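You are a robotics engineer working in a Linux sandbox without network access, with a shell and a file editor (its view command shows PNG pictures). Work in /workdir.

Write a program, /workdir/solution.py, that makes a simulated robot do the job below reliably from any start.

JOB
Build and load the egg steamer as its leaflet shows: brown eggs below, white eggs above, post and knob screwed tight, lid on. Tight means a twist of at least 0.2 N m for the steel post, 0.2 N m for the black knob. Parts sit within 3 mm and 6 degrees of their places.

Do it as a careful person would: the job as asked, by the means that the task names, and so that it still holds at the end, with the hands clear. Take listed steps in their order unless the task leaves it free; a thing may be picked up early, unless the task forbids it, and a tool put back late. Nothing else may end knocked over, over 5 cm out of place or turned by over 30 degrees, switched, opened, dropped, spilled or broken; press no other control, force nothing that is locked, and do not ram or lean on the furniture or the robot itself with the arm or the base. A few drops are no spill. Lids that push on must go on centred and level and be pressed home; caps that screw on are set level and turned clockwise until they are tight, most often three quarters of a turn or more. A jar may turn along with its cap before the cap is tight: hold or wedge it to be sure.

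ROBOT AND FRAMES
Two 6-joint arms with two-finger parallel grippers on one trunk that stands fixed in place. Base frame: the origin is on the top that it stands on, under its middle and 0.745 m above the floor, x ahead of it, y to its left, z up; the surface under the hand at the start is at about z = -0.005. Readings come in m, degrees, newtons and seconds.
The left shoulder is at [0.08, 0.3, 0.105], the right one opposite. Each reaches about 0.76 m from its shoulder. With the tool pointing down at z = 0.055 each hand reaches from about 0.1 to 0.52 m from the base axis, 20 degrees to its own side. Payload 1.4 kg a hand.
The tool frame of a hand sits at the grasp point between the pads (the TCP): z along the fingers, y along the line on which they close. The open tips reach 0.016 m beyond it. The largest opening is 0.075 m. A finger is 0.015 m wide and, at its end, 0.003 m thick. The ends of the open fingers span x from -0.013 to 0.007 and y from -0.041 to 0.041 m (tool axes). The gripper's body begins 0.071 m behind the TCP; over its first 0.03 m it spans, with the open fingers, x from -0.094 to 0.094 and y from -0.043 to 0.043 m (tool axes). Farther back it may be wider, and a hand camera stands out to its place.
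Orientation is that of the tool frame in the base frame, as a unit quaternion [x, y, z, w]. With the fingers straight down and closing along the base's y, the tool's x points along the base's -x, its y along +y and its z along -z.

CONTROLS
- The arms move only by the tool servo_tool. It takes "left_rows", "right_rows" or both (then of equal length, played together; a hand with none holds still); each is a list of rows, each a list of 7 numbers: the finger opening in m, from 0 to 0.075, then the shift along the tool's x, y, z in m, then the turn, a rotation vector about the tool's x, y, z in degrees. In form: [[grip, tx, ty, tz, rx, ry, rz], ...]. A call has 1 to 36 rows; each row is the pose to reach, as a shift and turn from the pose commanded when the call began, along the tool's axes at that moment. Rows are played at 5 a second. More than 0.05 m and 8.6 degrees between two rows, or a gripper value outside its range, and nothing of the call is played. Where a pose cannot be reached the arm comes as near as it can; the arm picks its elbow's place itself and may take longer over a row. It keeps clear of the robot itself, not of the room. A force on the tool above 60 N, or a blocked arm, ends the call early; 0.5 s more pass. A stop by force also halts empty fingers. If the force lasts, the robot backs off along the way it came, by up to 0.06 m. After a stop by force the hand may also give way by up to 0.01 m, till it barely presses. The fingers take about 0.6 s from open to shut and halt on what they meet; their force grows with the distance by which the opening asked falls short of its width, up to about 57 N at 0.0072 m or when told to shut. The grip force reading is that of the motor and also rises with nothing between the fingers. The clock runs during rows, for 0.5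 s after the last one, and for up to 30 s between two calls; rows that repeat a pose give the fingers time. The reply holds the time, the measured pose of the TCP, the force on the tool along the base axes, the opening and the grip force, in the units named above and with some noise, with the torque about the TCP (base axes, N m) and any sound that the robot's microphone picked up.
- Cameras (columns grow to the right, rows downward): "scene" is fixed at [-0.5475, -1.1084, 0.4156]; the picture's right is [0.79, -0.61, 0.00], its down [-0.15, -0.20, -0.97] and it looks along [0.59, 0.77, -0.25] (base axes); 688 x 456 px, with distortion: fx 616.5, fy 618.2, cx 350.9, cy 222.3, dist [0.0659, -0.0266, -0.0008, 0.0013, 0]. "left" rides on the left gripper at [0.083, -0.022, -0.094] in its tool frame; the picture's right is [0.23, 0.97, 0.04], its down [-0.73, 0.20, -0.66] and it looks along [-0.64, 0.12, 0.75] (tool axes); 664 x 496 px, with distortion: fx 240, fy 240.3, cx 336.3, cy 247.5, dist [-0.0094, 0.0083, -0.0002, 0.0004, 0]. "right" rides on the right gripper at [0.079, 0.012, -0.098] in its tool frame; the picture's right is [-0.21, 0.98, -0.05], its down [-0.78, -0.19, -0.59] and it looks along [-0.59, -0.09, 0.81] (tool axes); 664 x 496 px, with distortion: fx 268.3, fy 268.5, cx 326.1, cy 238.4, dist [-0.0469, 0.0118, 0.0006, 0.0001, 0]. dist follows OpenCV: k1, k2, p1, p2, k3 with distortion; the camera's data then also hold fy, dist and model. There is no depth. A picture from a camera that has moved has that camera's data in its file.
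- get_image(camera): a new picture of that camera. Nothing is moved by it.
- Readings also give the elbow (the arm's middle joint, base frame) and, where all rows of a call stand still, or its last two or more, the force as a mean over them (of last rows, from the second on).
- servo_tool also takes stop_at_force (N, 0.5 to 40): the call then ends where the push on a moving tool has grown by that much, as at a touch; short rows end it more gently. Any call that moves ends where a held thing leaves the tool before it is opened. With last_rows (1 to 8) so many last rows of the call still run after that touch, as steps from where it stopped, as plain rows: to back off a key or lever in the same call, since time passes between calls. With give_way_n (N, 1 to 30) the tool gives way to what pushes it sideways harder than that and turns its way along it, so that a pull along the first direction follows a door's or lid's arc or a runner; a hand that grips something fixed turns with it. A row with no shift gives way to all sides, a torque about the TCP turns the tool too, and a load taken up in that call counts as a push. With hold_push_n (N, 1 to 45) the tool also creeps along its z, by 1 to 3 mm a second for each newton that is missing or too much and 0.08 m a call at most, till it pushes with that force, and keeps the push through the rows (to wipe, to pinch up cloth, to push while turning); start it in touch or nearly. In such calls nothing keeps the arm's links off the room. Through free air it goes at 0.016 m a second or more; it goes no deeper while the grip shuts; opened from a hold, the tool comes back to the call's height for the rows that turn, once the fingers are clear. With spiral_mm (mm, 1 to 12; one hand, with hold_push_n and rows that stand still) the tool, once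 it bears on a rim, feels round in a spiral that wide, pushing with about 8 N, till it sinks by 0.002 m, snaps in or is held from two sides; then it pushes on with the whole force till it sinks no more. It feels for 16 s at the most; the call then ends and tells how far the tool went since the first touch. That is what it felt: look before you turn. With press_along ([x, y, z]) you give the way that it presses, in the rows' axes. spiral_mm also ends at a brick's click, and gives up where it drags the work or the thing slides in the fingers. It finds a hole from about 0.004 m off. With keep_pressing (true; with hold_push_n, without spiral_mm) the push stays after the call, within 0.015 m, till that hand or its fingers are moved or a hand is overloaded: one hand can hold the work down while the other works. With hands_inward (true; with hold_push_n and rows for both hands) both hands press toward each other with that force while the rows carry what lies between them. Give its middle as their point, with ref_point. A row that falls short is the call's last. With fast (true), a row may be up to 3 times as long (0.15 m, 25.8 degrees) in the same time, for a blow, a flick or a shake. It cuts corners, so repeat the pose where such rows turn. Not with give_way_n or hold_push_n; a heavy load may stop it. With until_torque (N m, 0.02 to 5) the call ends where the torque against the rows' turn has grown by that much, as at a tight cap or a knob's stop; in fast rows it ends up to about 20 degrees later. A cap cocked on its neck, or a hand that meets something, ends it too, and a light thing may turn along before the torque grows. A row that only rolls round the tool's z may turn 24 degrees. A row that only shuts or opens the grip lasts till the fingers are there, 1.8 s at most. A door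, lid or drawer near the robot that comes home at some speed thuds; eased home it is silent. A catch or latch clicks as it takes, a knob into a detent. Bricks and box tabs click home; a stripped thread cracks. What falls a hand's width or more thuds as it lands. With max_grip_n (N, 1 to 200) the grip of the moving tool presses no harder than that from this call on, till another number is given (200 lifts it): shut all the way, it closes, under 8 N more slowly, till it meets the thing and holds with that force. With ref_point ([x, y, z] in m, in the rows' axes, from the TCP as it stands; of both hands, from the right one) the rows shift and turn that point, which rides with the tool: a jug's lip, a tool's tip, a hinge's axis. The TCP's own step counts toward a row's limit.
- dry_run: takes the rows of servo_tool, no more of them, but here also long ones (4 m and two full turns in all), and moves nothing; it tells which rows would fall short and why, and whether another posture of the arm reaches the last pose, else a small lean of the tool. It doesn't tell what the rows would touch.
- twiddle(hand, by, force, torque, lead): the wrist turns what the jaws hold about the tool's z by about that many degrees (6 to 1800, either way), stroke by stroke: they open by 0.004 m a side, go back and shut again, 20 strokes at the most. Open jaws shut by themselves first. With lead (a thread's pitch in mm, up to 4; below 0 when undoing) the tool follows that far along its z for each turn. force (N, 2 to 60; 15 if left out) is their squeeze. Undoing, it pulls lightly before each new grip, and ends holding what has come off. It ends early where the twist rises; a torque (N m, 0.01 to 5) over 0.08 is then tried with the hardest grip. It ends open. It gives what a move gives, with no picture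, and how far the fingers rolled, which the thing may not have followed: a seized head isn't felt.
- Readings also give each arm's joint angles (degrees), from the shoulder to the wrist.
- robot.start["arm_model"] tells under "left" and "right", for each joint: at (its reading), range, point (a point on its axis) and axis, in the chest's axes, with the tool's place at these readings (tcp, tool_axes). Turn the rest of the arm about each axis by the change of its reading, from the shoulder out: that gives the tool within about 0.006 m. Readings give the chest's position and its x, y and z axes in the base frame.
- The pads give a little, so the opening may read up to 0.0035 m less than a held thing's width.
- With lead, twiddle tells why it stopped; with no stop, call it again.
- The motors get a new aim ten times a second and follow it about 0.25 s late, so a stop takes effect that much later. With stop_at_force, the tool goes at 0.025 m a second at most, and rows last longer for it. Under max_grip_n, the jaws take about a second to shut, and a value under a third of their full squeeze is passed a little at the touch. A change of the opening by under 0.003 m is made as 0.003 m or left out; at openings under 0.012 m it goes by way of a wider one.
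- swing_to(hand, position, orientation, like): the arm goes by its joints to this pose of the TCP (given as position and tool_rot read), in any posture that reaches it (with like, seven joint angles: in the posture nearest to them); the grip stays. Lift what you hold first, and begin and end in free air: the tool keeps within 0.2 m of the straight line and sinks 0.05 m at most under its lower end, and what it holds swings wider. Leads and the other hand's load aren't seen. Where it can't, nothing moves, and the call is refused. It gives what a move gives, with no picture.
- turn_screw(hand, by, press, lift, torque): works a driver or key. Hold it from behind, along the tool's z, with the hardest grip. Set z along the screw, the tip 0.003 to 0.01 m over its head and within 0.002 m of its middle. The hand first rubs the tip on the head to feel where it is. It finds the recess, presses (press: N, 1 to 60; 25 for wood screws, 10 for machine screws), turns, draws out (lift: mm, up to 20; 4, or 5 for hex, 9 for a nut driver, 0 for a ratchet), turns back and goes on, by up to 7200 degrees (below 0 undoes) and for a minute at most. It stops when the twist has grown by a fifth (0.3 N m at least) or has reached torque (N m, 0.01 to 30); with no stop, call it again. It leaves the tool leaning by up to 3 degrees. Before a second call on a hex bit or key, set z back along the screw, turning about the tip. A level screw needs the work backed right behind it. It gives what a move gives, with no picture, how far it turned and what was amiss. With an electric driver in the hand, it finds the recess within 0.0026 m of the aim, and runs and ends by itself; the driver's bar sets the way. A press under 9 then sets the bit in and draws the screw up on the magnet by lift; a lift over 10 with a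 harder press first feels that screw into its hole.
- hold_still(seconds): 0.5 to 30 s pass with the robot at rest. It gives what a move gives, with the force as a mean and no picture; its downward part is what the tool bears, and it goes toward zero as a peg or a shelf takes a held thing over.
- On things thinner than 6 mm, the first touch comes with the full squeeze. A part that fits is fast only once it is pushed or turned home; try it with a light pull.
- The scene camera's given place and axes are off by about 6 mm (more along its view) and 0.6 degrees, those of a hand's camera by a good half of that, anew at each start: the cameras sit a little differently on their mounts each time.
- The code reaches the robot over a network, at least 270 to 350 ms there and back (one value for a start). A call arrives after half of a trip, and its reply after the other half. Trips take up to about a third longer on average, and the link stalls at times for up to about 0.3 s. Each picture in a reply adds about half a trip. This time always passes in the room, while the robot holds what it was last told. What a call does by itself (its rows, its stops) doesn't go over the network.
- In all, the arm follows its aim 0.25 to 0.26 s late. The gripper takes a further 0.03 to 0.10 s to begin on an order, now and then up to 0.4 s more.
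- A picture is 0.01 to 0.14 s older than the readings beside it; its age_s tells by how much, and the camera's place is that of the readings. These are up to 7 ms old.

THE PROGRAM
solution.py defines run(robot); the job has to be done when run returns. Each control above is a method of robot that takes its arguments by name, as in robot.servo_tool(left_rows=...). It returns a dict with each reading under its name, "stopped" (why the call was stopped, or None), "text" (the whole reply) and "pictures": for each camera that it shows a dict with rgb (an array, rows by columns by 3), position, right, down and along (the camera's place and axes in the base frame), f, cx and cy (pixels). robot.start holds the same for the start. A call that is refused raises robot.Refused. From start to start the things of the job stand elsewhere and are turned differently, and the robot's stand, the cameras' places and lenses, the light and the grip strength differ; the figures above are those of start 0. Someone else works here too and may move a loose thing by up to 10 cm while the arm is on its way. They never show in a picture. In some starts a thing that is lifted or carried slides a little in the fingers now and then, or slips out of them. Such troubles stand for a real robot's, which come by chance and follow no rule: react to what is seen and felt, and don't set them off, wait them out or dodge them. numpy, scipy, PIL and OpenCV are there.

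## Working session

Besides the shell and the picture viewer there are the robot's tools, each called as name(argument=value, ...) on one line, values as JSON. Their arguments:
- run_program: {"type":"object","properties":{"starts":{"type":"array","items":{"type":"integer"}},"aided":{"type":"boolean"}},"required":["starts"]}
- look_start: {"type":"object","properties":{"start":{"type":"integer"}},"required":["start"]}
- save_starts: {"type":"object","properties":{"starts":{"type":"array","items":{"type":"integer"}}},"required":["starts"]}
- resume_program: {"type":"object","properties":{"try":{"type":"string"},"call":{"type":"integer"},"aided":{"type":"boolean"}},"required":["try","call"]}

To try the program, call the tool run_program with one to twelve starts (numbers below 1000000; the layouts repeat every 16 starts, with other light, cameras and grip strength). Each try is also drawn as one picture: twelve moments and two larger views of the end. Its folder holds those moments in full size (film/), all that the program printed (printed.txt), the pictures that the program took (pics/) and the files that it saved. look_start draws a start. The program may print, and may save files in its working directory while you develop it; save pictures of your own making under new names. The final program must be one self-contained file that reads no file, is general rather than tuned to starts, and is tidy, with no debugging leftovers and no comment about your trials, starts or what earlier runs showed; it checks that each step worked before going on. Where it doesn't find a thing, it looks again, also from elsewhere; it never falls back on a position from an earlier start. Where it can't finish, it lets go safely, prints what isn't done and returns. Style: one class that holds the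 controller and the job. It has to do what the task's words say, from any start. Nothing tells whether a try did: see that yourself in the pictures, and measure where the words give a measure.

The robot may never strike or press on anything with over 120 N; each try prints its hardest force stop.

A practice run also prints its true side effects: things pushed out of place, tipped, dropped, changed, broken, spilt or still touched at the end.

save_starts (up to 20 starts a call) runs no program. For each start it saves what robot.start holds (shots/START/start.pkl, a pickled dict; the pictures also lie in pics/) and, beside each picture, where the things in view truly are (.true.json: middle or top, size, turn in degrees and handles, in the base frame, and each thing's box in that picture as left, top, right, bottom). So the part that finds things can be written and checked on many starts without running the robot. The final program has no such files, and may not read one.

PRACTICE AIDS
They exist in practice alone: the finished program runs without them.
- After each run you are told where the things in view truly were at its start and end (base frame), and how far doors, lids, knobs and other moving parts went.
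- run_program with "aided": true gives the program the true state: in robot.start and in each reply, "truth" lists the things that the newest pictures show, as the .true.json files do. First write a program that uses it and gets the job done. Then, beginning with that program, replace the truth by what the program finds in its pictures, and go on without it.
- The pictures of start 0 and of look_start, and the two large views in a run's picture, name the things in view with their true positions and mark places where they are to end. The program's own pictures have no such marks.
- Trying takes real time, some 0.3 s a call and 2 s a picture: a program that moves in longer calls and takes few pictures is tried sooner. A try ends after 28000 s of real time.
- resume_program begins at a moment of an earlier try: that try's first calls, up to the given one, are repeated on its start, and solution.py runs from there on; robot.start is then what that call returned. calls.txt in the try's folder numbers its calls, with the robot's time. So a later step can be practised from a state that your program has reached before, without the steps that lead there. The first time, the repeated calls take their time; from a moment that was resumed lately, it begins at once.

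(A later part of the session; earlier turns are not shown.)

```bash
cd /workdir && cat src/g_plan.py
```

```text
    # ------------------------------------------------------------ keeping clear

    def set_clutter(self, heights):
        """Notes how high unknown things may stand on the table, and works out the distance to them all round."""
        self.clutter, levels = heights, 3 + 6 * np.arange(52, dtype=np.float32)
        outside, inside = gaps = np.full((2, *heights[::2, ::2].shape, len(levels)), 999, np.float32)
        for height, (gap, filled) in itertools.product(levels, zip(gaps, (False, True))):
            layer = ((heights[::2, ::2] > height) == filled).astype(np.uint8)
            across = 6 * np.minimum(cv2.distanceTransform(layer, cv2.DIST_L2, cv2.DIST_MASK_PRECISE), 999)
            np.minimum(gap, np.hypot(across[..., None], levels - height), gap)
        self.clutter_gaps = outside - inside

    def clutter_gap(self, points):
        cells = (points - np.r_[TABLE_GRID[0, 0], self.table + 3]) / 6
        return ndimage.map_coordinates(self.clutter_gaps, np.moveaxis(cells, -1, 0), order=1, mode='nearest')

    def held(self, hand):
        return next((thing for thing in self.things if thing.bearer == hand), None)

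    def body(self, hand, q, opening, load=None):
        """Centres and radii of balls that fill a hand, its load and its forearm, for each posture."""
        balls = gripper_balls(opening, self.mount[hand][:3, 3])
        if load:
            hull = carry(inverse(self.tool(hand)) @ self.where(load), HULLS[load.kind] * self.scale)
            balls = np.vstack([balls, np.c_[hull, np.ones(len(hull))]])
        _, elbow, first, second = np.moveaxis(arm_points(hand, q), 1, 0)
        motor = second - 45 * (about(Z, q[:, 0]) @ about(Y, q[:, 1:4].sum(1)))[:, :3, 0]
        arm = np.stack([motor] + [first + share * (elbow - first) for share in (0, 0.25, 0.5, 0.75, 1)], 1)
        return (np.concatenate([carry(self.tool(hand, q), balls[:, :3]), arm], 1),
                np.r_[balls[:, 3], 38, 38, 36, 36, 40, 50])

    def gap_to(self, things, points):
        gaps = np.full(points.shape[:-1], 99.)
        for thing in things:
            near = (np.abs(points - self.middle(thing)) < EXTENT[thing.kind] * self.scale + 55).all(-1)
            local = carry(inverse(self.where(thing)), points[near]) / self.scale
            gaps[near] = np.minimum(gaps[near], part_gap(thing.kind, local, filled=True) * self.scale)
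        return gaps

    def robot_gap(self, hand, q, points, other_q):
        """Distance to the mast, the arms' feet and pedestals, the upper arm, the other arm and the side of the work area."""
        other_tool = tool_at(OTHER[hand], other_q)
        chain = np.vstack([arm_points(OTHER[hand], other_q), carry(other_tool, np.array([[-25, 0, -40], [45, 0, -95]]))])
        rods = [(0 * Z, 20 * Z, 66), (0 * Z, 95 * Z, 40), (0 * Z, 500 * Z - 120 * X, 43), (620 * Z, 620 * Z - 150 * X, 90)]
        rods += [(top - 90 * Z, top, 54) for top in SHOULDER.values()]
        gaps = np.min([rod_gap(points, *rod) for rod in rods + list(zip(chain, chain[1:], (75, 90, 85, 85, 70)))], 0)
        shoulder, elbow = np.moveaxis(arm_points(hand, q)[:, None, :2], 2, 0)
        for end, radius in ((elbow, 42), (shoulder + Z, 56)):
            gaps[:, :-6] = np.minimum(gaps[:, :-6], rod_gap(points[:, :-6], shoulder, end, radius))
        x, y, z = np.moveaxis(points, -1, 0)
        feet = box_gap(np.abs(x - 62) - 38, np.abs(np.abs(y) - 300) - 111, z - 66) - 3
        fence = 130 + max([410] + [SIDE[hand] * self.middle(thing)[1] for thing in self.things])
        return np.minimum(np.minimum(gaps, feet) - self.caution, fence - SIDE[hand] * y)

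    def hindrance(self, hand, tool, opening):
        """The cost of how closely the robot's own guard hems in a tool pose; near its body a dry run tells."""
        descent = raised(tool, np.array([110, 85, 60, 30, 0]))
        wobbles = [T @ twist(way * size) for T in descent[:2:-1]
                   for size in np.diag([4, 4, 0, 3 * DEG, 3 * DEG, 3 * DEG])[[0, 1, 4, 5]] for way in (1, -1)]
        q = np.clip(self.joints(hand, np.concatenate([descent, wobbles])), JOINT_LOW, JOINT_HIGH)
        points, radii = self.body(hand, q[2:5], opening)
        if (self.robot_gap(hand, q[2:5], points, posture(OTHER[hand], *PARKED)) - radii).min() > 10:
            return 0
        for known, cost in self.asked[hand]:
            if np.abs(known - q[4]).max() < DEG / 2:
                return cost
        if abs(self.jaws[hand] - opening) > 1:
            self.set_jaws(hand, opening)
        rows = self.rows(hand, [*np.linspace(self.aim[hand], q[0], 16), *q[1:]])
        try:
            text = self.robot.dry_run(**{hand + '_rows': rows})['text']
        except self.robot.Refused:
            return 8
        short = np.isin(np.arange(17, 37), [int(row) for row in re.findall(r'\d+', text.split('(')[0])])
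        note('ASKED', hand, tool[:3, 3], tool[:3, 2], bearing(tool[:3, 0]) / DEG, (self.robot_gap(hand, q[2:5], points, posture(OTHER[hand], *PARKED)) - radii).min(), ''.join('.x'[int(s)] for s in short), text[:250])
        self.asked[hand].append((q[4], np.inf if short[2:4].any() else 1.5 * short.sum()))
        return self.asked[hand][-1][1]

    def room(self, hand, q, floor):
        """How much room an open hand, its load and its arm have in each posture, also over a level floor."""
        points, radii = self.body(hand, q, 75, self.held(hand))
        others = [thing for thing in self.things if thing.bearer != hand]
        return (np.min([self.gap_to(others, points), self.clutter_gap(points), points[..., 2] - self.table - floor,
                        self.robot_gap(hand, q, points, posture(OTHER[hand], *PARKED))], 0) - radii).min(1)

    def standoff(self, hand, tool, distance):
        """A posture up to this far back and up from a tool pose."""
        backs = pose(np.outer(np.linspace(distance, 0, 6), unit(Z - tool[:3, 2])))
        q = np.clip(self.joints(hand, backs @ tool), JOINT_LOW, JOINT_HIGH)
        return q[np.argmax(np.minimum(self.room(hand, q, 0), 20) - np.arange(6))]

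    def find_path(self, hand, goal):
        """A smooth path of the joints that keeps its distance from everything, or as much of it as its ends allow."""
        start, load = self.q[hand], self.held(hand)
        others = [thing for thing in self.things if thing is not load]

        def path(bows, count=44):
            s = np.linspace(0, 1, count)[:, None]
            return start + (goal - start) * s * s * (3 - 2 * s) + np.sin(np.pi * s * [1, 2, 3]) @ bows

        def rate(bows):
            q = path(bows)
            points, radii = self.body(hand, q, max(self.opening[hand], self.jaws[hand]), load)
            hard = np.min([self.gap_to(others, points), points[..., 2] - self.table,
                           self.robot_gap(hand, q, points, self.q[OTHER[hand]])], 0)
            gaps = np.array([hard, self.clutter_gap(points), points[..., 2] - self.table - HEADROOM]) - radii
            ends = [gaps[:, [end]] - 2 + np.multiply.outer([0.25, 0.25, 0.5], np.linalg.norm(points - points[end], axis=2))
                    for end in (0, -1)]
            wanted = np.minimum(np.min(ends, 0), 26)
            crowding = (np.maximum(wanted - gaps, 0).max(2) ** 2).sum(1) @ [1, 0.3, 0.1]
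            safe = (gaps[0] > np.minimum(gaps[0, [0, -1]].min(0) - 2.5, 0.35 * wanted[0])).all()
            beyond = np.maximum(min(2, *leeway(q[[0, -1]])) - leeway(q), 0)
            length = np.linalg.norm(np.diff(points[:, [0, -5]], axis=0), axis=2).sum() + 60 * np.abs(np.diff(q, axis=0)).sum()
            return length + crowding + 30 * beyond.sum(), safe and beyond.max() < 1, crowding < 50

        lifts = [np.outer([1, skew, 0.25], [0, -lift, -lift * share, 0, 0, 0]) * DEG
                 for lift in (4, 9, 16, 28) for share in (0, 1) for skew in (-0.4, 0, 0.4)] + [np.zeros((3, 6))]
        (cost, safe, roomy), bows = min(((rate(bows), bows) for bows in lifts), key=lambda trial: trial[0][0])
        for attempt in range(500):
            if safe and (roomy or attempt > 120):
                break
            nudge = np.outer(self.random.normal(size=3), self.random.normal(size=6) * [1, 1, 1, 2, 2, 2])
            trial = bows + nudge * (self.random.random(6) < 0.5) * self.random.choice([0.7, 2, 6]) * DEG
            rating = rate(trial)
            if rating[0] < cost:
                (cost, safe, roomy), bows = rating, trial
        note('path', attempt, cost, safe, roomy)
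        if not safe:
            raise RuntimeError(f'the {hand} arm has no free way')
        q = path(bows, 200)
        moves = np.hypot(np.linalg.norm(np.diff(tool_at(hand, q)[:, :3, 3], axis=0), axis=1) / 24,
                         np.linalg.norm(np.diff(q, axis=0), axis=1) / (9 * DEG))
        marks = np.r_[0, np.cumsum(moves)]
        eased = marks[-1] * (1 - np.cos(np.linspace(0, np.pi, 4 + int(marks[-1]))[1:])) / 2
        return np.array([np.interp(eased, marks, joint) for joint in q.T]).T

    # ------------------------------------------------------------ choosing grasps

    def rate_poses(self, hand, tools, thing, T, opening, lift, slack=0):
        """How awkward tool poses are at a thing that is at pose T, with the way straight up; infinite if impossible.

        The robot's own body is taken to be smaller by the slack."""
        q = self.joints(hand, raised(tools[:, None], np.array([0, 0.4, 1]) * lift))
        room, costs = leeway(q).min(1), np.full(len(tools), np.inf)
        able = room > 1
        if not able.any():
            return costs
        q = q[able].reshape(-1, 6)
        points, radii = self.body(hand, q, opening)
        back = np.abs(carry(inverse(self.tool(hand, q[0])), points[0])[:, 2] - 12)
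        others = [other for other in self.things if other is not thing and other.bearer not in list(SIDE)]
        floor = np.minimum(points[..., 2] - self.table, self.gap_to([o for o in others if o.kind == 'rack'], points))
        own = part_gap(thing.kind, carry(inverse(T), points[::3]).reshape(-1, 3) / self.scale) * self.scale
        floor[::3] = np.minimum(floor[::3], own.reshape(-1, len(radii)) + 3 * (thing.bearer == hand))
        guard = self.robot_gap(hand, q, points, posture(OTHER[hand], *PARKED))
        around = np.minimum(self.gap_to([o for o in others if o.kind != 'rack'], points), guard + slack)
        shares = np.array([(floor - radii) / np.clip(0.2 * back - 1, 0.5, 14), (around - radii) / np.minimum(7 + 0.1 * back, 18),
                           (self.clutter_gap(points) - radii) / np.minimum(7 + 0.1 * back, 18)])
        crowding = np.clip(1 - shares.reshape(3, able.sum(), -1).min(2), 0, None)
        costs[able] = np.where(crowding[:2].max(0) < 0.85, 10 * (crowding[:2] ** 2).sum(0) + 10 * np.log1p(crowding[2] ** 2)
                               + 4 * np.exp(-room[able] / 5), np.inf)
        costs[able] += 0.01 * slack * np.maximum(10 - (guard - radii).reshape(able.sum(), -1).min(1), 0)
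        for barred in self.barred[hand]:
            costs[able] += 12 * np.exp(-((q[::3] - barred) ** 2).sum(1) / (25 * DEG) ** 2)
        return costs

    def jaw_gap(self, thing, loosely=False):
        """The opening with which to close in on a thing, or just to let it loose."""
        return min(75, thing.hold.width * self.scale + thing.hold.spare - 7 * (loosely and thing.kind == 'egg'))

    def grasps(self, hand, thing, T, slack):
        """The best grasp, as cost and tool pose, for each lean of the tool. Close to the robot it offers more."""
        grip, lying, hemmed = thing.hold, tilt(T) > 20 * DEG, slack and T[0, 3] < 200
        squared = T @ about(Z, bearing(T[2])) if grip is HOLDS[thing.kind] else pose(T[:3, 3])
        leaning = pose(grip.points[:, None] * self.scale) @ about(Y, -LEANS) @ FINGERS_DOWN
        yaws, found = np.r_[YAWS, YAWS + YAWS[1] / 2] if hemmed else YAWS, []
        for off_centre in (0, 3.5) if hemmed and thing.kind == 'egg' else (0,):
            tools = squared @ about(Z, yaws) @ leaning.reshape(-1, 1, 4, 4) @ pose((-off_centre, 0, -grip.depth))
            askew = np.abs(tools[..., 2, 1])
            tried = (tools[..., 2, 2] < -0.4) & (askew < (0.45 if thing.kind == 'egg' else 0.1))
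            costs = np.full(tried.shape, np.inf)
            costs[tried] = self.rate_poses(hand, tools[tried], thing, T, self.jaw_gap(thing), self.hover(thing, T), slack)
            costs += 6 * askew * lying + 2 * (1 + tools[..., 2, 2]) + off_centre / 2
            found += [(row[i], poses[i]) for row, poses in zip(costs, tools) for i in np.argsort(row)[:8 if hemmed else 1]]
        return [grasp for grasp in found if np.isfinite(grasp[0])]

    def hover(self, thing, T):
        return thing.hold.hover * self.scale * (0.6 if thing.kind == 'post' and tilt(T) > 1 else 1)

    def placing(self, hand, thing, grasp, seat):
        """The best way, as cost and the thing's pose, to bring it to a seat with this grasp (tool in thing's frame)."""
        T = self.frame(seat.bearer) @ seat.pose
        turns = seat.turns
        if tilt(T) > 0.3 and thing.hold is HOLDS[thing.kind]:
            turns = bearing(T[2]) - bearing(grasp[:3, 1]) + np.array([-90, 90]) * DEG
        poses = T @ about(Z, turns)
        costs = self.rate_poses(hand, poses @ grasp, thing, T, self.jaw_gap(thing, loosely=True), seat.lift)
        return costs.min(), poses[costs.argmin()]

    def plan(self, thing, seat, stop=None):
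        """The best way to take a thing to a seat in one go, from where it is or from a stop."""
        T, slack = (self.frame(stop.bearer) @ stop.pose, 0) if stop else (self.where(thing), 20)
        best = SimpleNamespace(cost=np.inf, thing=thing, seat=seat)
        laid_aside = thing.kind == 'egg' and seat.bearer == 'table' and tilt(seat.pose) > 1
        thing.hold = HOLDS['egg any way round' if laid_aside else thing.kind]
        options = [(cost, hand, tool) for hand in SIDE for cost, tool in self.grasps(hand, thing, T, slack)]
        for cost, hand, tool in sorted(options, key=lambda option: option[0]):
            grasp = inverse(T) @ tool
            if cost < best.cost and (tilt(seat.pose) > 0.3 or tilt(grasp @ FINGERS_DOWN) < MOST_LEAN):
                cost += self.placing(hand, thing, grasp, seat)[0]
                if cost < best.cost and slack:
                    cost += self.hindrance(hand, tool, self.jaw_gap(thing))
                if cost < best.cost:
                    best = SimpleNamespace(cost=cost, thing=thing, seat=seat, hand=hand, grasp=grasp, hold=thing.hold)
        return best

    def seat(self, kind, bearer, T, turns=YAWS, final=True):
        """A place for a part: its pose at scale 1 on the table or another part, and how it may be turned there."""
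        return SimpleNamespace(bearer=bearer, pose=pose(T[:3, 3] * self.scale, T[:3, :3]), turns=turns, final=final,
                               lift=(25 if bearer == 'table' else HOLDS[kind].entry) * self.scale)

    def free_seats(self, thing, count):
        """Random bare places on the table where a thing can stand or lie, with their costs, the roomy ones first."""
        spots = np.c_[self.random.uniform([120, -480], [480, 480], (1500, 2)), np.full(1500, self.table + 8)]
        others = [other for other in self.things if other is not thing]
        room = np.min([self.clutter_gap(spots), *(level(spots - shoulder) - 120 for shoulder in SHOULDER.values()),
                       *(level(spots - self.middle(other)) - EXTENT[other.kind] * self.scale for other in others)], 0)
        lack = np.maximum(EXTENT[thing.kind] * self.scale + 15 - room, 0)
        for i in itertools.islice(itertools.cycle(np.argsort(lack)[:(lack < 13).sum()]), count):
            lying = thing.kind in ('post', 'egg') and tilt(self.where(thing)) > 1 and self.random.random() < 0.7
            T = about(Z, self.random.choice(YAWS)) @ self.random.choice(rest_poses(thing.kind, lying))
            yield lack[i] / 3, self.seat(thing.kind, 'table', pose(spots[i] * [1, 1, 0] / self.scale) @ T, final=False)

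    def stops(self, thing, seat):
        """Places, with their costs, where a thing may wait for a new grasp. An egg does best aslant in its own hole."""
        if thing.kind == 'egg' and seat.bearer != 'table':
            for slant, heading in itertools.product((35, 50, 65, 85), YAWS):
                T = pose(seat.pose[:3, 3] / self.scale) @ about(Z, heading) @ about(Y, slant * DEG)
                if T[:2, 2] @ unit(T[:2, 3]) > -0.6:
                    yield 1 + slant / 40, self.seat('egg', seat.bearer, T, final=False)
        for cost, stop in self.free_seats(thing, 400):
            yield cost + (16 if thing.kind == 'egg' else 4), stop

    @staticmethod
    def better(plan, leg, onward):
        """A plan, or a first leg if that costs less together with what follows it."""
        leg.cost += onward
        return leg if leg.cost < plan.cost else plan

    def plan_relay(self, plan):
        """The first leg of a way to a plan's seat with a stop between, if that beats the plan."""
        best = plan
        for tried, (onward, stop) in enumerate(self.stops(plan.thing, plan.seat)):
            if best.cost < max(onward, 3.5 + 0.04 * tried):
                break
            onward += self.plan(plan.thing, plan.seat, stop).cost
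            if onward < best.cost:
                best = self.better(best, self.plan(plan.thing, stop), onward)
        return best

    def plan_detour(self, plan):
        """The first leg of the best way round an awkward plan: by a stop, or by moving a loose part out of the way."""
        best, T = self.plan_relay(plan), self.where(plan.thing)
        loose = [other for other in self.things if other.bearer == 'table' and other not in (plan.thing, self.base)]
        for other in sorted(loose, key=lambda other: apart(self.where(other), T) - EXTENT[other.kind])[:3]:
            if best.cost < 16:
                break
            self.things.remove(other)
            onward = 12 + self.plan_relay(self.plan(plan.thing, plan.seat)).cost
            self.things.append(other)
            for cost, stop in self.free_seats(other, 30):
                if onward + cost < best.cost and apart(stop.pose, T) > 250:
                    best = self.better(best, self.plan(other, stop), onward + cost)
        return best

    def choose(self, things, seats):
        """Shares the seats out among the things and gives the plan to begin with."""
        if things[0].bearer != 'table':
            things, seats = things[:1], [min(seats, key=lambda seat: apart(seat.pose, things[0].pose))]
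        plans = [[self.plan(thing, seat) for seat in seats] for thing in things]
        pairs = zip(*linear_sum_assignment([[min(plan.cost, 40) for plan in row] for row in plans]))
        plan = min((plans[i][j] for i, j in pairs), key=lambda plan: plan.cost)
        return plan if plan.cost < 5 else self.plan_detour(plan)

    def plan_stroke(self, thing, height):
        """The hand, first grasp and span of the best clockwise stroke on a screw that is gripped at this height."""
        T, strokes = self.where(thing), [(np.inf, None, None, 0)]
        for hand, lean in itertools.product(SIDE, (0, 8, -8, 16, -16, 28, -28, 42)):
            grasps = pose(Z * height) @ about(Z, -YAWS) @ about(Y, -lean * DEG) @ FINGERS_DOWN @ pose(-10 * Z)
            costs = self.rate_poses(hand, T @ grasps, thing, T, self.jaw_gap(thing), 22) + abs(lean) / 12
            wrist = self.joints(hand, T @ grasps)[:, 5]
            for first, count in itertools.product(range(len(YAWS)), range(5, 16, 2)):
                run = (first + np.arange(count)) % len(YAWS)
                if np.abs(np.diff(wrist[run])).max() < 1:
                    strokes.append((costs[run].max() + 30 / count, hand, grasps[first], YAWS[count - 1]))
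        return min(strokes, key=lambda stroke: stroke[0])[1:]
```

```bash
cd /workdir && cat src/i_job.py
```

```text
    # ------------------------------------------------------------ the steps of the leaflet

    def seated(self, name):
        return sorted((thing for thing in self.named(name) if thing.seat), key=lambda thing: self.where(thing)[2, 3])

    def check_seat(self, plan, shift, degrees):
        """Looks whether a thing that was let go sits this near to its seat."""
        thing, seat = plan.thing, self.frame(plan.seat.bearer) @ plan.pose
        T = pose((*seat[:2, 3], self.where(thing)[2, 3]), self.where(thing)[:3, :3])
        self.put(thing, thing.bearer, T, spread((0.5, 0.5, 1.5), 2))
        shown = self.look(plan.hand, *self.steamer(), thing)[-1] or self.recheck(thing)
        off = inverse(self.frame(plan.seat.bearer) @ plan.pose) @ self.where(thing)
        note('SEAT', thing.name, shown, off[:3, 3], tilt(off) / DEG)
        if not shown or np.linalg.norm(off[:3, 3]) > shift or tilt(off) > degrees * DEG:
            raise RuntimeError(f'the {thing.name} does not sit in its place')
        thing.seat = plan.seat
        self.pin(thing)

    def pin(self, thing):
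        """Notes that a seated thing is at its seat, within the play that it has there."""
        seat = self.frame(thing.bearer) @ thing.seat.pose
        heading = bearing((inverse(seat) @ self.where(thing))[:3, 0])
        self.put(thing, thing.bearer, seat @ about(Z, heading), spread((0.3, 0.3, 0.5), (0.2, 0.2, 3)))

    def fit_rack(self, tier):
        lower = self.seated('egg rack')
        heading = bearing((inverse(self.where(self.base)) @ self.where(lower[0]))[:3, 0]) if lower else 30 * DEG
        turns = heading + np.arange(0, 360, 120 if lower else 60) * DEG
        plan = self.fetch('egg rack', [self.seat('rack', self.base, pose(Z * SEAT_HEIGHTS[tier]), turns)])
        self.thread_on(plan, (STUD + 14.5) * self.scale)
        self.glide(plan.hand, self.tool_for(plan, -2), step=5)
        self.release(plan)
        self.check_seat(plan, 2.5, 2.5)

    def start_screw(self, name):
        kind = name.split()[-1]
        plan = self.fetch(name, [self.seat(kind, self.base, pose(Z * SEAT_HEIGHTS[kind]))])
        self.thread_on(plan, STUD * self.scale)
        self.glide(plan.hand, self.tool_for(plan, 1), step=3)
        note('ONSTUD', (inverse(self.where(self.base) @ plan.pose) @ self.where(plan.thing))[:3, 3])
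        self.release(plan)
        self.check_seat(plan, 8, 4)

    def roll(self, hand, tool, axis, start, end, push=0):
        """Swings the tool clockwise about a plumb axis from one angle to another. Gives the torque against it."""
        angles = np.linspace(start, end, 3 + int(abs(end - start) / (13 * DEG)))[1:]
        self.trace(hand, self.joints(hand, swung(tool, axis, -angles)), push)
        return self.reading[hand + '_ft_torque'][2]

    def spin(self, hand, tool, axis, span, limit):
        """Takes a screw lightly and turns it briskly, so that the loaded steamer is handled as briefly as can be.

        Gives how far it ran under the torque limit, and lets go if that is the whole span."""
        path = self.joints(hand, swung(tool, axis, -np.linspace(0, span, 2 + int(span / (18 * DEG)))))
        aims = [self.aim[hand]] + self.aims(hand, path[1:], 8) + self.aims(hand, path[-2:])[1:] * 2
        aims = np.clip(aims, JOINT_LOW, JOINT_HIGH)
        *rows, last = self.rows(hand, aims)
        rows, self.aim[hand] = [[0, *row[1:]] for row in rows] + [last], aims[-1]
        if not cut_short(self.command('servo_tool', **{hand + '_rows': rows}, fast=True, max_grip_n=20, until_torque=limit)):
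            return span
        self.rest(hand)
        return np.clip(-untwist(self.tool(hand) @ inverse(tool))[5], 0, span - 5 * DEG)

    def screw(self, thing, height, snug):
        """Turns a screw stroke by stroke till it is tight or takes no more torque. Gives the torque reached."""
        hand, grasp, span = self.plan_stroke(thing, height * self.scale)
        if hand is None:
            raise RuntimeError(f'neither hand can turn the {thing.name}')
        note('STROKE', hand, span / DEG, tilt(grasp @ FINGERS_DOWN) / DEG)
        self.jaws[hand] = self.jaw_gap(thing)
        self.travel(hand, self.joints(hand, raised(self.where(thing) @ grasp, 22)))
        self.look(hand, *self.steamer())
        tool, axis, marks = self.where(thing) @ grasp, self.where(thing)[:3, 3], np.linspace(0, span / 2, 6)
        self.settle(hand, raised(tool, 6), 1.5)
        idle = np.mean([self.roll(hand, raised(tool, 4), axis, *ends) for ends in zip(marks, marks[1:])])
        note('IDLE', idle)
        angle, turns, limit, torques = marks[-1], 0, 0.075, []
        while turns < 14:
            turns += span / (360 * DEG)
            self.roll(hand, raised(tool, 4), axis, angle, 0)
            brisk = thing.kind == 'knob' and turns < 9 and not snug
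            self.settle(hand, tool, 1.7 if brisk else 1)
            angle, done = 0, False
            if brisk:
                note('at', t := time.time())
                angle = self.spin(hand, tool, axis, span, limit)
                note('SPIN', angle / DEG, time.time() - t, self.tool(hand)[:3, 3] - tool[:3, 3], screw_truth(self, thing))
                if angle == span:
                    continue
                snug, limit = True, limit + 0.03
            self.shut(hand)
            if self.opening[hand] < 12:
                raise RuntimeError(f'the {thing.name} is not between the fingers')
            note('SHUT', self.opening[hand], self.reading[hand + '_grip_force'], self.tool(hand)[:3, 3] - tool[:3, 3])
            while angle < span - DEG and not done:
                start, angle = angle, min(span, angle + (5 if snug else 21) * DEG)
                push = min(18 + 4 * len(torques), 46) if snug else 12
                torques.append(self.roll(hand, tool, axis, start, angle, push) - idle)
                note('ROLL', angle / DEG, torques[-1], self.reading[hand + '_contact_force'], screw_truth(self, thing))
                snug = max(torques[-3:]) > 0.1
                torques = torques if snug else []
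                done = sum(np.greater(torques, 1.5 * TIGHT)) > 1 or len(torques) > 13
            self.let_go(hand, self.jaw_gap(thing))
            if done:
                self.glide(hand, raised(self.tool(hand), 22))
                return sorted(torques)[-2]
        raise RuntimeError(f'the {thing.name} turns without getting tight')

    def tighten(self, name, *heights):
        """Screws a part home, gripping it at each of these heights till one gives ample torque."""
        thing, torque = self.seated(name)[0], 0
        for height in heights:
            if torque < 1.5 * TIGHT:
                torque = max(torque, self.screw(thing, height, torque > 0))
        note('TIGHT', name, torque)
        if torque < 1.15 * TIGHT:
            raise RuntimeError(f'the {name} took only {torque:.2f} N m')

    def find_holes(self):
        """Finds how the base and the top rack are turned, since they may have gone round with a screw."""
        rack = self.seated('egg rack')[-1]
        for lost in (False, True):
            views = self.find_steamer(lost) + self.look_about(self.middle(rack), 70, 2)
            guesses = [(self.where(rack) @ rest, spread(0.3, (0.2, 0.2, 5))) for rest in rest_poses('rack', False)]
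            if self.rethink(views, rack, guesses) > SUPPORT['rack']:
                return
        raise RuntimeError("the rack's holes are not to be seen")

    def load_egg(self, name):
        rack = self.seated('egg rack')[-1]
        holes = [pose(HOLE_CIRCLE * turn(Z * third)[:, 0] + Z * SEAT_HEIGHTS['egg']) for third in np.arange(3) * 120 * DEG]
        seats = [seat for seat in (self.seat('egg', rack, hole) for hole in holes)
                 if all(apart(seat.pose, egg.seat.pose) > 20 for egg in self.seated(name))]
        plan = self.fetch(name, seats)
        self.set_down(plan)
        self.check_seat(plan, 5, 15)

    def level_eggs(self, name, degrees):
        """Looks at the top rack's eggs from the sides and sets those anew that lean more than this."""
        rack = self.seated('egg rack')[-1]
        for allowed in np.geomspace(degrees, 5.5, 5):
            while len(self.seated(name)) < KIT[name]:
                self.load_egg(name)
            eggs, views = self.seated(name), self.look_about(self.middle(rack) + 18 * Z, 55, 4, low=True)
            for egg in eggs:
                self.put(egg, rack, self.where(egg), spread(0.7, (8, 8, 0.1)))
            sightings = np.sum([[bool(self.sight(view, thing)) for thing in [rack] + eggs] for view in views], 0)
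            for egg in itertools.compress(eggs, sightings[1:] < 2):
                self.find_stance(views, egg)
            note('LEAN', sightings, *['%.1f/%s' % (tilt(self.where(egg)) / DEG, (true_of(self, egg) or '--')[1]) for egg in eggs], show_view(self, views[0]))
            leaning = [egg for egg in eggs if tilt(self.where(egg)) > allowed * DEG]
            if not leaning:
                return
            for egg in leaning:
                egg.seat, egg.studied = None, True
        raise RuntimeError(f'a {name} keeps leaning')

    def fit_glass(self, name):
        kind = name.split()[-1]
        bearer = (self.seated('glass collar') or [self.base])[0]
        plan = self.fetch(name, [self.seat(kind, bearer, pose(Z * SEAT_HEIGHTS[kind]))])
        self.thread_on(plan, SKIRT * self.scale, 7)
        self.release(plan)
        self.check_seat(plan, 2.5, 1.5)

    # ------------------------------------------------------------ the job

    def free_hand(self, hand, keep):
        """Lifts what a hand holds and, unless it is kept, sets it aside. Else looks for what it has lost, and draws it back."""
        thing = self.held(hand)
        if thing:
            seat, T = self.errand.seat, self.where(thing)
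            place = self.frame(seat.bearer) @ seat.pose
            if self.grips(hand, thing):
                if apart(T, place) < 40:
                    self.glide(hand, raised(self.tool(hand), max(0, place[2, 3] + seat.lift - T[2, 3])))
                if not keep:
                    self.errand.seat = self.nearest_stop(self.errand)
                    self.bring_over(self.errand)
                    self.put_aside(self.errand)
                return
            if apart(T, place) < 20:
                self.put(thing, seat.bearer, place, spread(2, 3))
            else:
                self.put(thing, 'table', pose((*T[:2, 3], self.table)), resting_spread(thing.kind, False))
        if not self.parked(hand):
            self.let_go(hand, min(75, self.opening[hand] + 12))
            self.lead(hand, self.standoff(hand, self.tool(hand), 50))
        if thing:
            self.relocate(thing)

    def steps(self):
        return [('finding the parts', self.survey),
                ('the lower rack', self.fit_rack, 'lower rack'),
                ('setting the post on its stud', self.start_screw, 'steel post'),
                ('tightening the post', self.tighten, 'steel post', 34, 2),
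                ("finding the lower rack's holes", self.find_holes),
                *[('a brown egg', self.load_egg, 'brown egg')] * 3,
                ('standing the brown eggs upright', self.level_eggs, 'brown egg', 2.6),
                ('the collar', self.fit_glass, 'glass collar'),
                ('the upper rack', self.fit_rack, 'upper rack'),
                ('setting the knob on the post', self.start_screw, 'black knob'),
                ('tightening the knob', self.tighten, 'black knob', 12, 7),
                ("finding the upper rack's holes", self.find_holes),
                *[('a white egg', self.load_egg, 'white egg')] * 3,
                ('standing the white eggs upright', self.level_eggs, 'white egg', 3.1),
                ('the lid', self.fit_glass, 'glass lid')]

    def attempt(self, step, *arguments):
        """Tries a step till it works, freeing the hands after each mishap. Tells if it did."""
        self.forget_mishaps()
        for mishaps in range(ATTEMPTS):
            try:
                for hand in SIDE if mishaps else ():
                    self.free_hand(hand, keep=mishaps % 3)
                step(*arguments)
                return True
            except (RuntimeError, ValueError, self.robot.Refused) as trouble:
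                note('TROUBLE', trouble, '' if isinstance(trouble, RuntimeError) else traceback.format_exc())
                print(f'Trouble: {trouble}')
        return False

    def stand_clear(self):
        for hand in SIDE:
            self.free_hand(hand, keep=False)
        for hand in SIDE:
            self.park(hand)

    def work(self):
        left = list(itertools.dropwhile(lambda step: self.attempt(*step[1:]), self.steps()))
        if not self.attempt(self.stand_clear):
            left.append(('drawing the hands back',))
        print('Not done: ' + ', '.join(step[0] for step in left) if left else 'The steamer is built and loaded.')
```

```bash
cd /workdir && grep -n "PICK glass" -A45 runs/051_start404/notes.txt | grep -v " sight" | cut -c1-220
```

```text
633:367 PICK glass collar right 0.35 lean 32.00 
634-367 path 0 1308.42 True True
635-368 EGGS [2, 0, 2] [0, 0, 0] [-146.0, 82.0, -126.0] [([0.317, -0.086], [0.0, 0.062])] []
636-368 path 0 1163.11 True True
637-369 EGGS [2, 0, 2] [0, 0, 0] [-146.0, 82.0, -126.0] [([0.317, -0.086], [0.0, 0.062])] []
638-370 EGGS [2, 0, 2] [0, 0, 0] [-146.0, 82.0, -126.0] [([0.317, -0.086], [0.0, 0.062])] []
642-370 look right [True]
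643-370   est glass collar [490.35 -80.48  41.13] z0 0.3 tilt 0.0 true ([490.0, -80.0, 41.0], 0, 115.0, [0.0, 81.0])
644-370 path 0 170.93 True True
645-371 EGGS [2, 0, 2] [0, 0, 0] [-146.0, 82.0, -126.0] [([0.317, -0.086], [0.0, 0.062])] []
646-372 EGGS [2, 0, 2] [0, 0, 0] [-146.0, 82.0, -126.0] [([0.317, -0.086], [0.0, 0.062])] []
650-372 look right [True]
651-372   est glass collar [490.28 -80.52  41.12] z0 0.3 tilt 0.0 true ([490.0, -80.0, 41.0], 0, 115.0, [0.0, 81.0])
652-373 EGGS [2, 0, 2] [0, 0, 0] [-146.0, 82.0, -126.0] [([0.317, -0.086], [0.0, 0.062])] []
653-373 approach [0.98 1.43 1.45] dq [ 0.06  0.14 -0.46  0.12 -0.14  0.12] sag [-0.    0.06 -0.09 -0.02 -0.28  0.01] F [0.9, 2.1, 1.9]
654-374 EGGS [2, 0, 2] [0, 0, 0] [-146.0, 82.0, -126.0] [([0.317, -0.086], [0.0, 0.062])] []
655-374 glide [-0.8  -0.84 -1.05] dq [-0.14 -0.11  0.35 -0.14 -0.24 -0.09] F [1.7, 0.9, 1.7]
656-375 EGGS [2, 0, 2] [0, 0, 0] [-146.0, 82.0, -126.0] [([0.317, -0.086], [0.0, 0.062])] []
657-375 approach [-2.22 -1.28 -0.76] dq [-0.1  -0.51  0.91 -0.39 -0.17 -0.14] sag [-0.06 -0.06  0.3  -0.12 -0.17 -0.09] F [2.6, 2.1, 2.2]
658-376 EGGS [2, 0, 2] [0, 0, 0] [-146.0, 82.0, -126.0] [([0.317, -0.086], [0.0, 0.062])] []
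659-376 approach [ 1.4  -0.25 -1.42] dq [-0.12  0.51 -0.5   0.2  -0.08  0.05] sag [ 0.03  0.38 -0.48  0.21 -0.02  0.03] F [-3.4, -1.2, -0.9]
660-377 EGGS [2, 0, 2] [0, 0, 0] [-146.0, 82.0, -126.0] [([0.317, -0.086], [0.0, 0.062])] []
661-377 approach [-0.56 -0.64  4.58] dq [ 0.05 -0.53 -0.17  0.42  0.26 -0.1 ] sag [ 0.13 -0.06 -0.06  0.04  0.04 -0.01] F [1.8, 1.1, 2.5]
662-378 EGGS [2, 0, 2] [0, 0, 0] [-146.0, 82.0, -126.0] [([0.317, -0.086], [0.0, 0.062])] []
663-378 approach [ 0.91  1.07 -0.53] dq [ 0.06  0.56 -0.8   0.56 -0.04  0.11] sag [ 0.09  0.4   0.09 -0.32 -0.18  0.07] F [0.3, 0.3, 1.3]
664-379 EGGS [2, 0, 2] [0, 0, 0] [-146.0, 82.0, -126.0] [([0.317, -0.086], [0.0, 0.062])] []
665-379 approach [-1.14 -0.56 -0.96] dq [ 0.01 -0.31  0.7  -0.48  0.04 -0.13] sag [ 0.04 -0.08  0.77 -0.8  -0.15 -0.02] F [2.4, 1.4, 1.1]
666-380 EGGS [2, 0, 2] [0, 0, 0] [-146.0, 82.0, -126.0] [([0.317, -0.086], [0.0, 0.062])] []
670-380 look right [True]
671-380   est glass collar [490.43 -80.68  41.13] z0 0.3 tilt 0.0 true ([490.0, -80.0, 41.0], 0, 115.0, [0.0, 81.0])
672-381 EGGS [2, 0, 2] [0, 0, 0] [-146.0, 82.0, -126.0] [([0.317, -0.086], [0.0, 0.062])] []
673-381 approach [-0.82 -1.35 -3.65] dq [-0.13 -0.04  0.88 -0.75 -0.07 -0.08] sag [ 0.03  0.18  0.18 -0.39 -0.18  0.09] F [-3.5, -0.2, -0.6]
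674-381 before [ 497.18 -151.8    70.46]
675-382 MOVED glass collar [0.49, -0.08, 0.041] [-2. -4.  0.] 0
676-382 EGGS [2, 0, 2] [0, 0, 0] [-146.0, 82.0, -126.0] [([0.317, -0.086], [0.0, 0.062])] []
677-382 touch 3.80 7.70 [ 0.49 -1.92  0.  ]
678-383 EGGS [2, 0, 2] [0, 0, 0] [-146.0, 82.0, -126.0] [([0.317, -0.086], [0.0, 0.062])] []
--
1662:718 PICK glass lid right 0.49 lean 40.00 
1663-718 path 0 1197.42 True True
1664-719 EGGS [2, 0, 2] [0, 0, 1] [-146.0, 81.0, -126.0] [([0.317, -0.086], [0.0, 0.062])] [[0.317, -0.087]]
1665-719 path 0 1074.42 True True
1666-720 EGGS [2, 0, 2] [0, 0, 1] [-146.0, 81.0, -126.0] [([0.317, -0.086], [0.0, 0.062])] [[0.317, -0.087]]
1667-721 EGGS [2, 0, 2] [0, 0, 1] [-146.0, 81.0, -126.0] [([0.317, -0.086], [0.0, 0.062])] [[0.317, -0.087]]
1671-721 look right [True]
1672-721   est glass lid [ 535.45 -315.14   41.34] z0 0.6 tilt 0.0 true ([536.0, -315.0, 42.0], 0, -167.0, [0.0, 84.0])
1673-721 path 0 171.28 True True
1674-722 EGGS [2, 0, 2] [0, 0, 1] [-146.0, 81.0, -126.0] [([0.317, -0.086], [0.0, 0.062])] [[0.317, -0.087]]
1675-723 EGGS [2, 0, 2] [0, 0, 1] [-146.0, 81.0, -126.0] [([0.317, -0.086], [0.0, 0.062])] [[0.317, -0.087]]
1679-723 look right [True]
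1680-723   est glass lid [ 535.19 -315.14   41.33] z0 0.6 tilt 0.0 true ([536.0, -315.0, 42.0], 0, -167.0, [0.0, 84.0])
1681-724 EGGS [2, 0, 2] [0, 0, 1] [-146.0, 81.0, -126.0] [([0.317, -0.086], [0.0, 0.062])] [[0.317, -0.087]]
1682-724 approach [-0.64  0.74  1.87] dq [ 0.28 -0.37  0.21 -0.08  0.6   0.18] sag [ 0.19 -0.05  0.07 -0.24  0.17  0.16] F [0.5, 0.6, 1.3]
1683-725 EGGS [2, 0, 2] [0, 0, 1] [-146.0, 81.0, -126.0] [([0.317, -0.086], [0.0, 0.062])] [[0.317, -0.087]]
1684-725 glide [-0.2   0.54 -0.41] dq [ 0.06  0.23 -0.39  0.51 -0.01 -0.03] F [0.7, -0.3, 0.2]
1685-726 EGGS [2, 0, 2] [0, 0, 1] [-146.0, 81.0, -126.0] [([0.317, -0.086], [0.0, 0.062])] [[0.317, -0.087]]
1686-726 approach [ 0.37 -0.08  0.95] dq [-0.05 -0.04 -0.11  0.02 -0.19 -0.23] sag [-0.05  0.27 -0.11 -0.17 -0.34  0.01] F [0.1, -0.2, 1.5]
1687-727 EGGS [2, 0, 2] [0, 0, 1] [-146.0, 81.0, -126.0] [([0.317, -0.086], [0.0, 0.062])] [[0.317, -0.087]]
1691-727 look right [True]
1692-727   est glass lid [ 535.21 -315.45   41.32] z0 0.5 tilt 0.0 true ([536.0, -315.0, 42.0], 0, -167.0, [0.0, 84.0])
1693-728 EGGS [2, 0, 2] [0, 0, 1] [-146.0, 81.0, -126.0] [([0.317, -0.086], [0.0, 0.062])] [[0.317, -0.087]]
1694-728 approach [0.32 0.89 0.66] dq [ 0.14 -0.03 -0.06 -0.01  0.14  0.21] sag [-0.    0.3  -0.02 -0.19 -0.17  0.2 ] F [-2.3, 0.8, 1.1]
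1695-728 before [ 530.08 -314.25   83.37]
1696-729 EGGS [2, 0, 2] [0, 0, 1] [-146.0, 81.0, -126.0] [([0.317, -0.086], [0.0, 0.062])] [[0.317, -0.087]]
1697-729 touch 28.50 6.50 [ 0.22 -0.71 -1.85]
1698-730 EGGS [2, 0, 2] [0, 0, 1] [-146.0, 81.0, -126.0] [([0.317, -0.086], [0.0, 0.062])] [[0.317, -0.087]]
1699-730 squeeze 28.10 44.90 [ 0.22 -0.71 -1.85]
1700-730 gripped 28.10 28.11 44.90
1701-731 EGGS [2, 0, 2] [0, 0, 1] [-146.0, 81.0, -126.0] [([0.317, -0.086], [0.0, 0.062])] [[0.317, -0.087]]
1702-731 glide [-13.96   0.53 -20.06] dq [-0.01  0.88  1.53  1.9  -0.04  0.09] F [-4.3, 0.5, -8.2]
1703-732 EGGS [2, 0, 2] [0, 0, 1] [-146.0, 81.0, -126.0] [([0.317, -0.086], [0.0, 0.062])] [[0.317, -0.087]]
1707-732 look right [True]
```

```bash
cd /workdir && cat dev/x4.py dev/devtail.py; cat src/e_find.py | head -60
```

```text
def experiment(robot):
    import glob
    if robot.start['time_s']>1:
        c=[f for f in glob.glob('/workdir/runs/*/job_*_t%.1f.pkl'%robot.start['time_s'])]
        job=load(robot,sorted(c)[-1])
    else:
        job=EggSteamerJob(robot);job.done=0
    def keep():
        job.command('hold_still',seconds=.5)
        save(job,'%02d_c%d_t%.1f'%(job.done,CALLS[0],job.reading['time_s']))
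    for name,f,*a in job.steps()[job.done:]:
        note('STEP',name,job.reading['time_s'],time.strftime('%X'),'MB',__import__('resource').getrusage(0).ru_maxrss//1024,'cpu',time.process_time())
        if not job.attempt(f,*a): print('FAILED',name);break
        job.done+=1;keep()
    job.attempt(job.stand_clear)
ATTEMPTS=5

# ---- dev only
import pickle,os,time,sys,traceback
np.set_printoptions(precision=2,suppress=True,linewidth=220)
LOG=open('notes.txt','w');CALLS=[0];TRUTH={};JOB=[None]
def note(*a):
    print(CALLS[0],*['%.2f'%x if isinstance(x,(float,np.floating)) else x for x in a],file=LOG,flush=True)
class Spy:
    def __init__(s,r): s.r=r;s.start=r.start;s.Refused=r.Refused
    def __getattr__(s,n):
        def f(**k):
            CALLS[0]+=1
            r=getattr(s.r,n)(**k);s.last=r
            if r.get('truth'):
                H=[t.name for t in JOB[0].things if t.bearer in list(SIDE)] if JOB[0] else []
                if len(r['truth'])==len(TRUTH.get('t',[])) and n!='get_image':
                    for a,b in zip(TRUTH['t'],r['truth']):
                        d=np.subtract(b['centre'],a['centre'])*1000
                        if a['name']==b['name'] and a['name'] not in H and 3.5<np.hypot(*d[:2])<120: note('MOVED',a['name'],a['centre'],d,b.get('tilt'))
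                TRUTH['t']=r['truth']
                if JOB[0] and len(JOB[0].seated('brown egg'))==3:
                    e=[o['tilt'] for o in r['truth'] if o['name']=='brown egg'];w=[o['tilt'] for o in r['truth'] if o['name']=='white egg']
                    b=[(o['centre'][:2],o['foot_top_z']) for o in r['truth'] if o['name']=='steamer base'];k=[o['centre'][:2] for o in r['truth'] if o['name']=='egg rack' and o['centre'][2]>.08]
                    note('EGGS',e,w,[o['yaw'] for o in r['truth'] if o['name']=='brown egg'],b,k)
            extra={a:b for a,b in r.items() if a not in('text','truth','pictures','time_s') and not a.startswith(('left_','right_','chest','left joints','right joints')) and b}
            if extra: note('EXTRA',n,extra)
            return r
        return f
def true_of(job,t):
    c=[o for o in TRUTH.get('t',[]) if o['name']==t.name]
    if not c: return None
    o=min(c,key=lambda o:np.linalg.norm(np.multiply(o['centre'],1000)-job.middle(t)))
    return [round(x*1000,1) for x in o['centre']],o['tilt'],o['yaw'],[round(x*1000,1) for x in o['foot_top_z']]
def screw_truth(job,t):
    a,b=true_of(job,t),true_of(job,job.base)
    return a and b and ('rel',(a[2]-b[2])%360,'z',a[3][0],'base',b[0][:2],b[2])
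def tell(job,*ts):
    for t in ts: note('  est',t.name,job.middle(t),'z0 %.1f tilt %.1f'%(job.where(t)[2,3],tilt(job.where(t))/DEG),'true',true_of(job,t))
def save(job,tag):
    d={k:v for k,v in job.__dict__.items() if k not in('robot','clutter_gaps','reading','latest','first_views')};d['first_views']={h:SimpleNamespace(**{k:x for k,x in v.__dict__.items() if k in('camera','focus','centre','lens','free')}) for h,v in job.first_views.items()};d['calls']=CALLS[0]
    pickle.dump(d,open(f'job_{tag}.pkl','wb'));note('SAVED',tag)
def load(robot,path):
    job=EggSteamerJob.__new__(EggSteamerJob);job.__dict__=pickle.load(open(path,'rb'));job.robot=robot;job.__dict__.setdefault('casts',{h:np.ones(3) for h in SIDE});job.set_clutter(job.clutter);job.take_reading(robot.start);CALLS[0]=job.calls
    return job
def overlay(job,v,k=2,gamma=.8):
    im=cv2.resize((255*(np.asarray(v.picture['rgb'])/255)**gamma).astype(np.uint8),None,fx=k,fy=k,interpolation=cv2.INTER_CUBIC)
    for t in job.things:
        M=inverse(job.camera(v))@job.where(t);L=job.visible_lines(v,t)(M,job.scale)
        for p in project(v,carry(M,L[:,:3]*job.scale)): cv2.circle(im,tuple((((p+.5)*k-.5)*16).astype(int)),18,(0,255,0),-1,cv2.LINE_AA,4)
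    return im if v.camera=='scene' else np.ascontiguousarray(im[::-1,::-1])
_view,_look=EggSteamerJob.view,EggSteamerJob.look
LAST=[None]
def view(s,c):
    LAST[0]=v=_view(s,c);JOB[0]=s;v.call=CALLS[0]
    if c in SIDE:
        d=untwist(inverse(tool_at(c,v.q)@s.mount[c])@v.given)
        if np.abs(d[3:]).max()>.25*DEG: note('CREEP',d[:3],d[3:]/DEG)
    if s.things:
        d={k:x for k,x in s.__dict__.items() if k not in('robot','clutter_gaps','reading','clutter','first_views','latest')}
        os.makedirs('st',exist_ok=True);pickle.dump((d,c,getattr(v,'sway',0),TRUTH.get('t')),open('st/%03d.pkl'%CALLS[0],'wb'))
    return v
def show_view(s,v):
    os.makedirs('ov',exist_ok=True);cv2.imwrite('ov/%03d.jpg'%v.call,overlay(s,v)[...,::-1]);return 'ov %d'%v.call
def look(s,h,*ts,**k):
    r=_look(s,h,*ts,**k);note('look',h,r);tell(s,*ts)
    os.makedirs('ov',exist_ok=True);cv2.imwrite('ov/%03d.jpg'%CALLS[0],overlay(s,LAST[0])[...,::-1])
    return r
EggSteamerJob.view,EggSteamerJob.look=view,look
def run(robot):
    try: experiment(Spy(robot))
    except Exception:
        note(traceback.format_exc());print(traceback.format_exc().splitlines()[-1])

    # ------------------------------------------------------------ finding the parts

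    def new_thing(self, name, T, covariance):
        kind = name.split()[-1]
        thing = SimpleNamespace(name=name, kind=kind, hold=HOLDS.get(kind), key=next(self.serial),
                                seat=None, doubts=0, studied=False)
        self.put(thing, 'table', T, covariance)
        return thing

    def find_base(self, views):
        """Finds the red base with the arms' errors still unknown, and learns most of them from it."""
        guesses = []
        for view in views:
            camera = self.camera(view)
            maps, sizes = sky_maps(view, camera), np.arange(0.86, 1.25, 0.035)
            scores = np.array([table_scores(maps, camera[:3, 3] - Z * self.table, 'base', [pose()], size, TABLE_GRID)[0]
                               for size in sizes])
            for cell in peaks(scores.max(0), 2):
                M = inverse(camera) @ pose((*TABLE_GRID[cell], self.table))
                M[:3, 3] /= sizes[scores[:, cell[0], cell[1]].argmax()]
                wall = redness(colours_at(view, carry(M, ring(66, 28, 36)[:, :3])))
                if (wall > 0.2).sum() > 5:
                    guesses.append((scores.max(0)[cell], view, M))
        base = None
        for _, view, M in sorted(guesses, key=lambda guess: -guess[0]):
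            M[:3, 3] *= self.scale
            T = self.camera(view) @ M
            thing = base or self.new_thing('steamer base', pose((*T[:2, 3], self.table)), spread((30, 30, 0.05), 0.02))
            fit = self.measure(view, thing, pose(M[:3, 3], (inverse(self.camera(view)) @ self.where(thing))[:3, :3]))
            if fit and fit.support > 0.6 and fit.share > 0.5 and fit.strain < 30:
                fit.accept()
                base = thing
            elif base is None:
                self.drop_unknown(thing.key)
        if base:
            base.pose = base.pose @ about(Z, self.handle_turn(views, base))
            self.things.append(base)
        return base

    def handle_turn(self, views, base):
        """How far the base's red handles are turned from where they were thought to be."""
        band, red = carry(self.where(base), ring(81, 26, 360)[:, :3] * self.scale), np.zeros(360)
        for view in views:
            camera = self.camera(view)
            pixels = project(view, carry(inverse(camera), band))
            eye = (inverse(self.where(base)) @ camera)[:3, 3] / self.scale
            far = 3 * ring(81, 26, 360)[:, :3] - 2 * eye
            shown = in_picture(view, pixels) & ~hidden(far, eye, [(0, 69, 0, 39)])
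            red += shown * (np.clip(redness(sample(view.colour, pixels[None])[0] / view.cast), 0.05, 0.25) - 0.12) / (eye @ eye)
        match = ndimage.gaussian_filter1d(ndimage.uniform_filter1d(red[:180] + red[180:], 25, mode='wrap'), 3, mode='wrap')
        return wrap((match.argmax() + 0.5) * DEG, np.pi) if match.max() > 0 else 0.0

    def score_table(self, views, kind, lying, spots):
        """Sums over the pictures how well a part fits at each spot; also gives its likeliest pose at a cell."""
        rests, total, layers = rest_poses(kind, lying), np.zeros(spots.shape[:2], np.float32), []
        for view in views:
            eye = view.mapped_from[:3, 3] - Z * self.table
            scores, choice = table_scores(view.maps, eye, kind, rests, self.scale, spots)
            scores *= np.minimum(1, 350 ** 2 / (((spots - eye[:2]) ** 2).sum(-1) + eye[2] ** 2))
```

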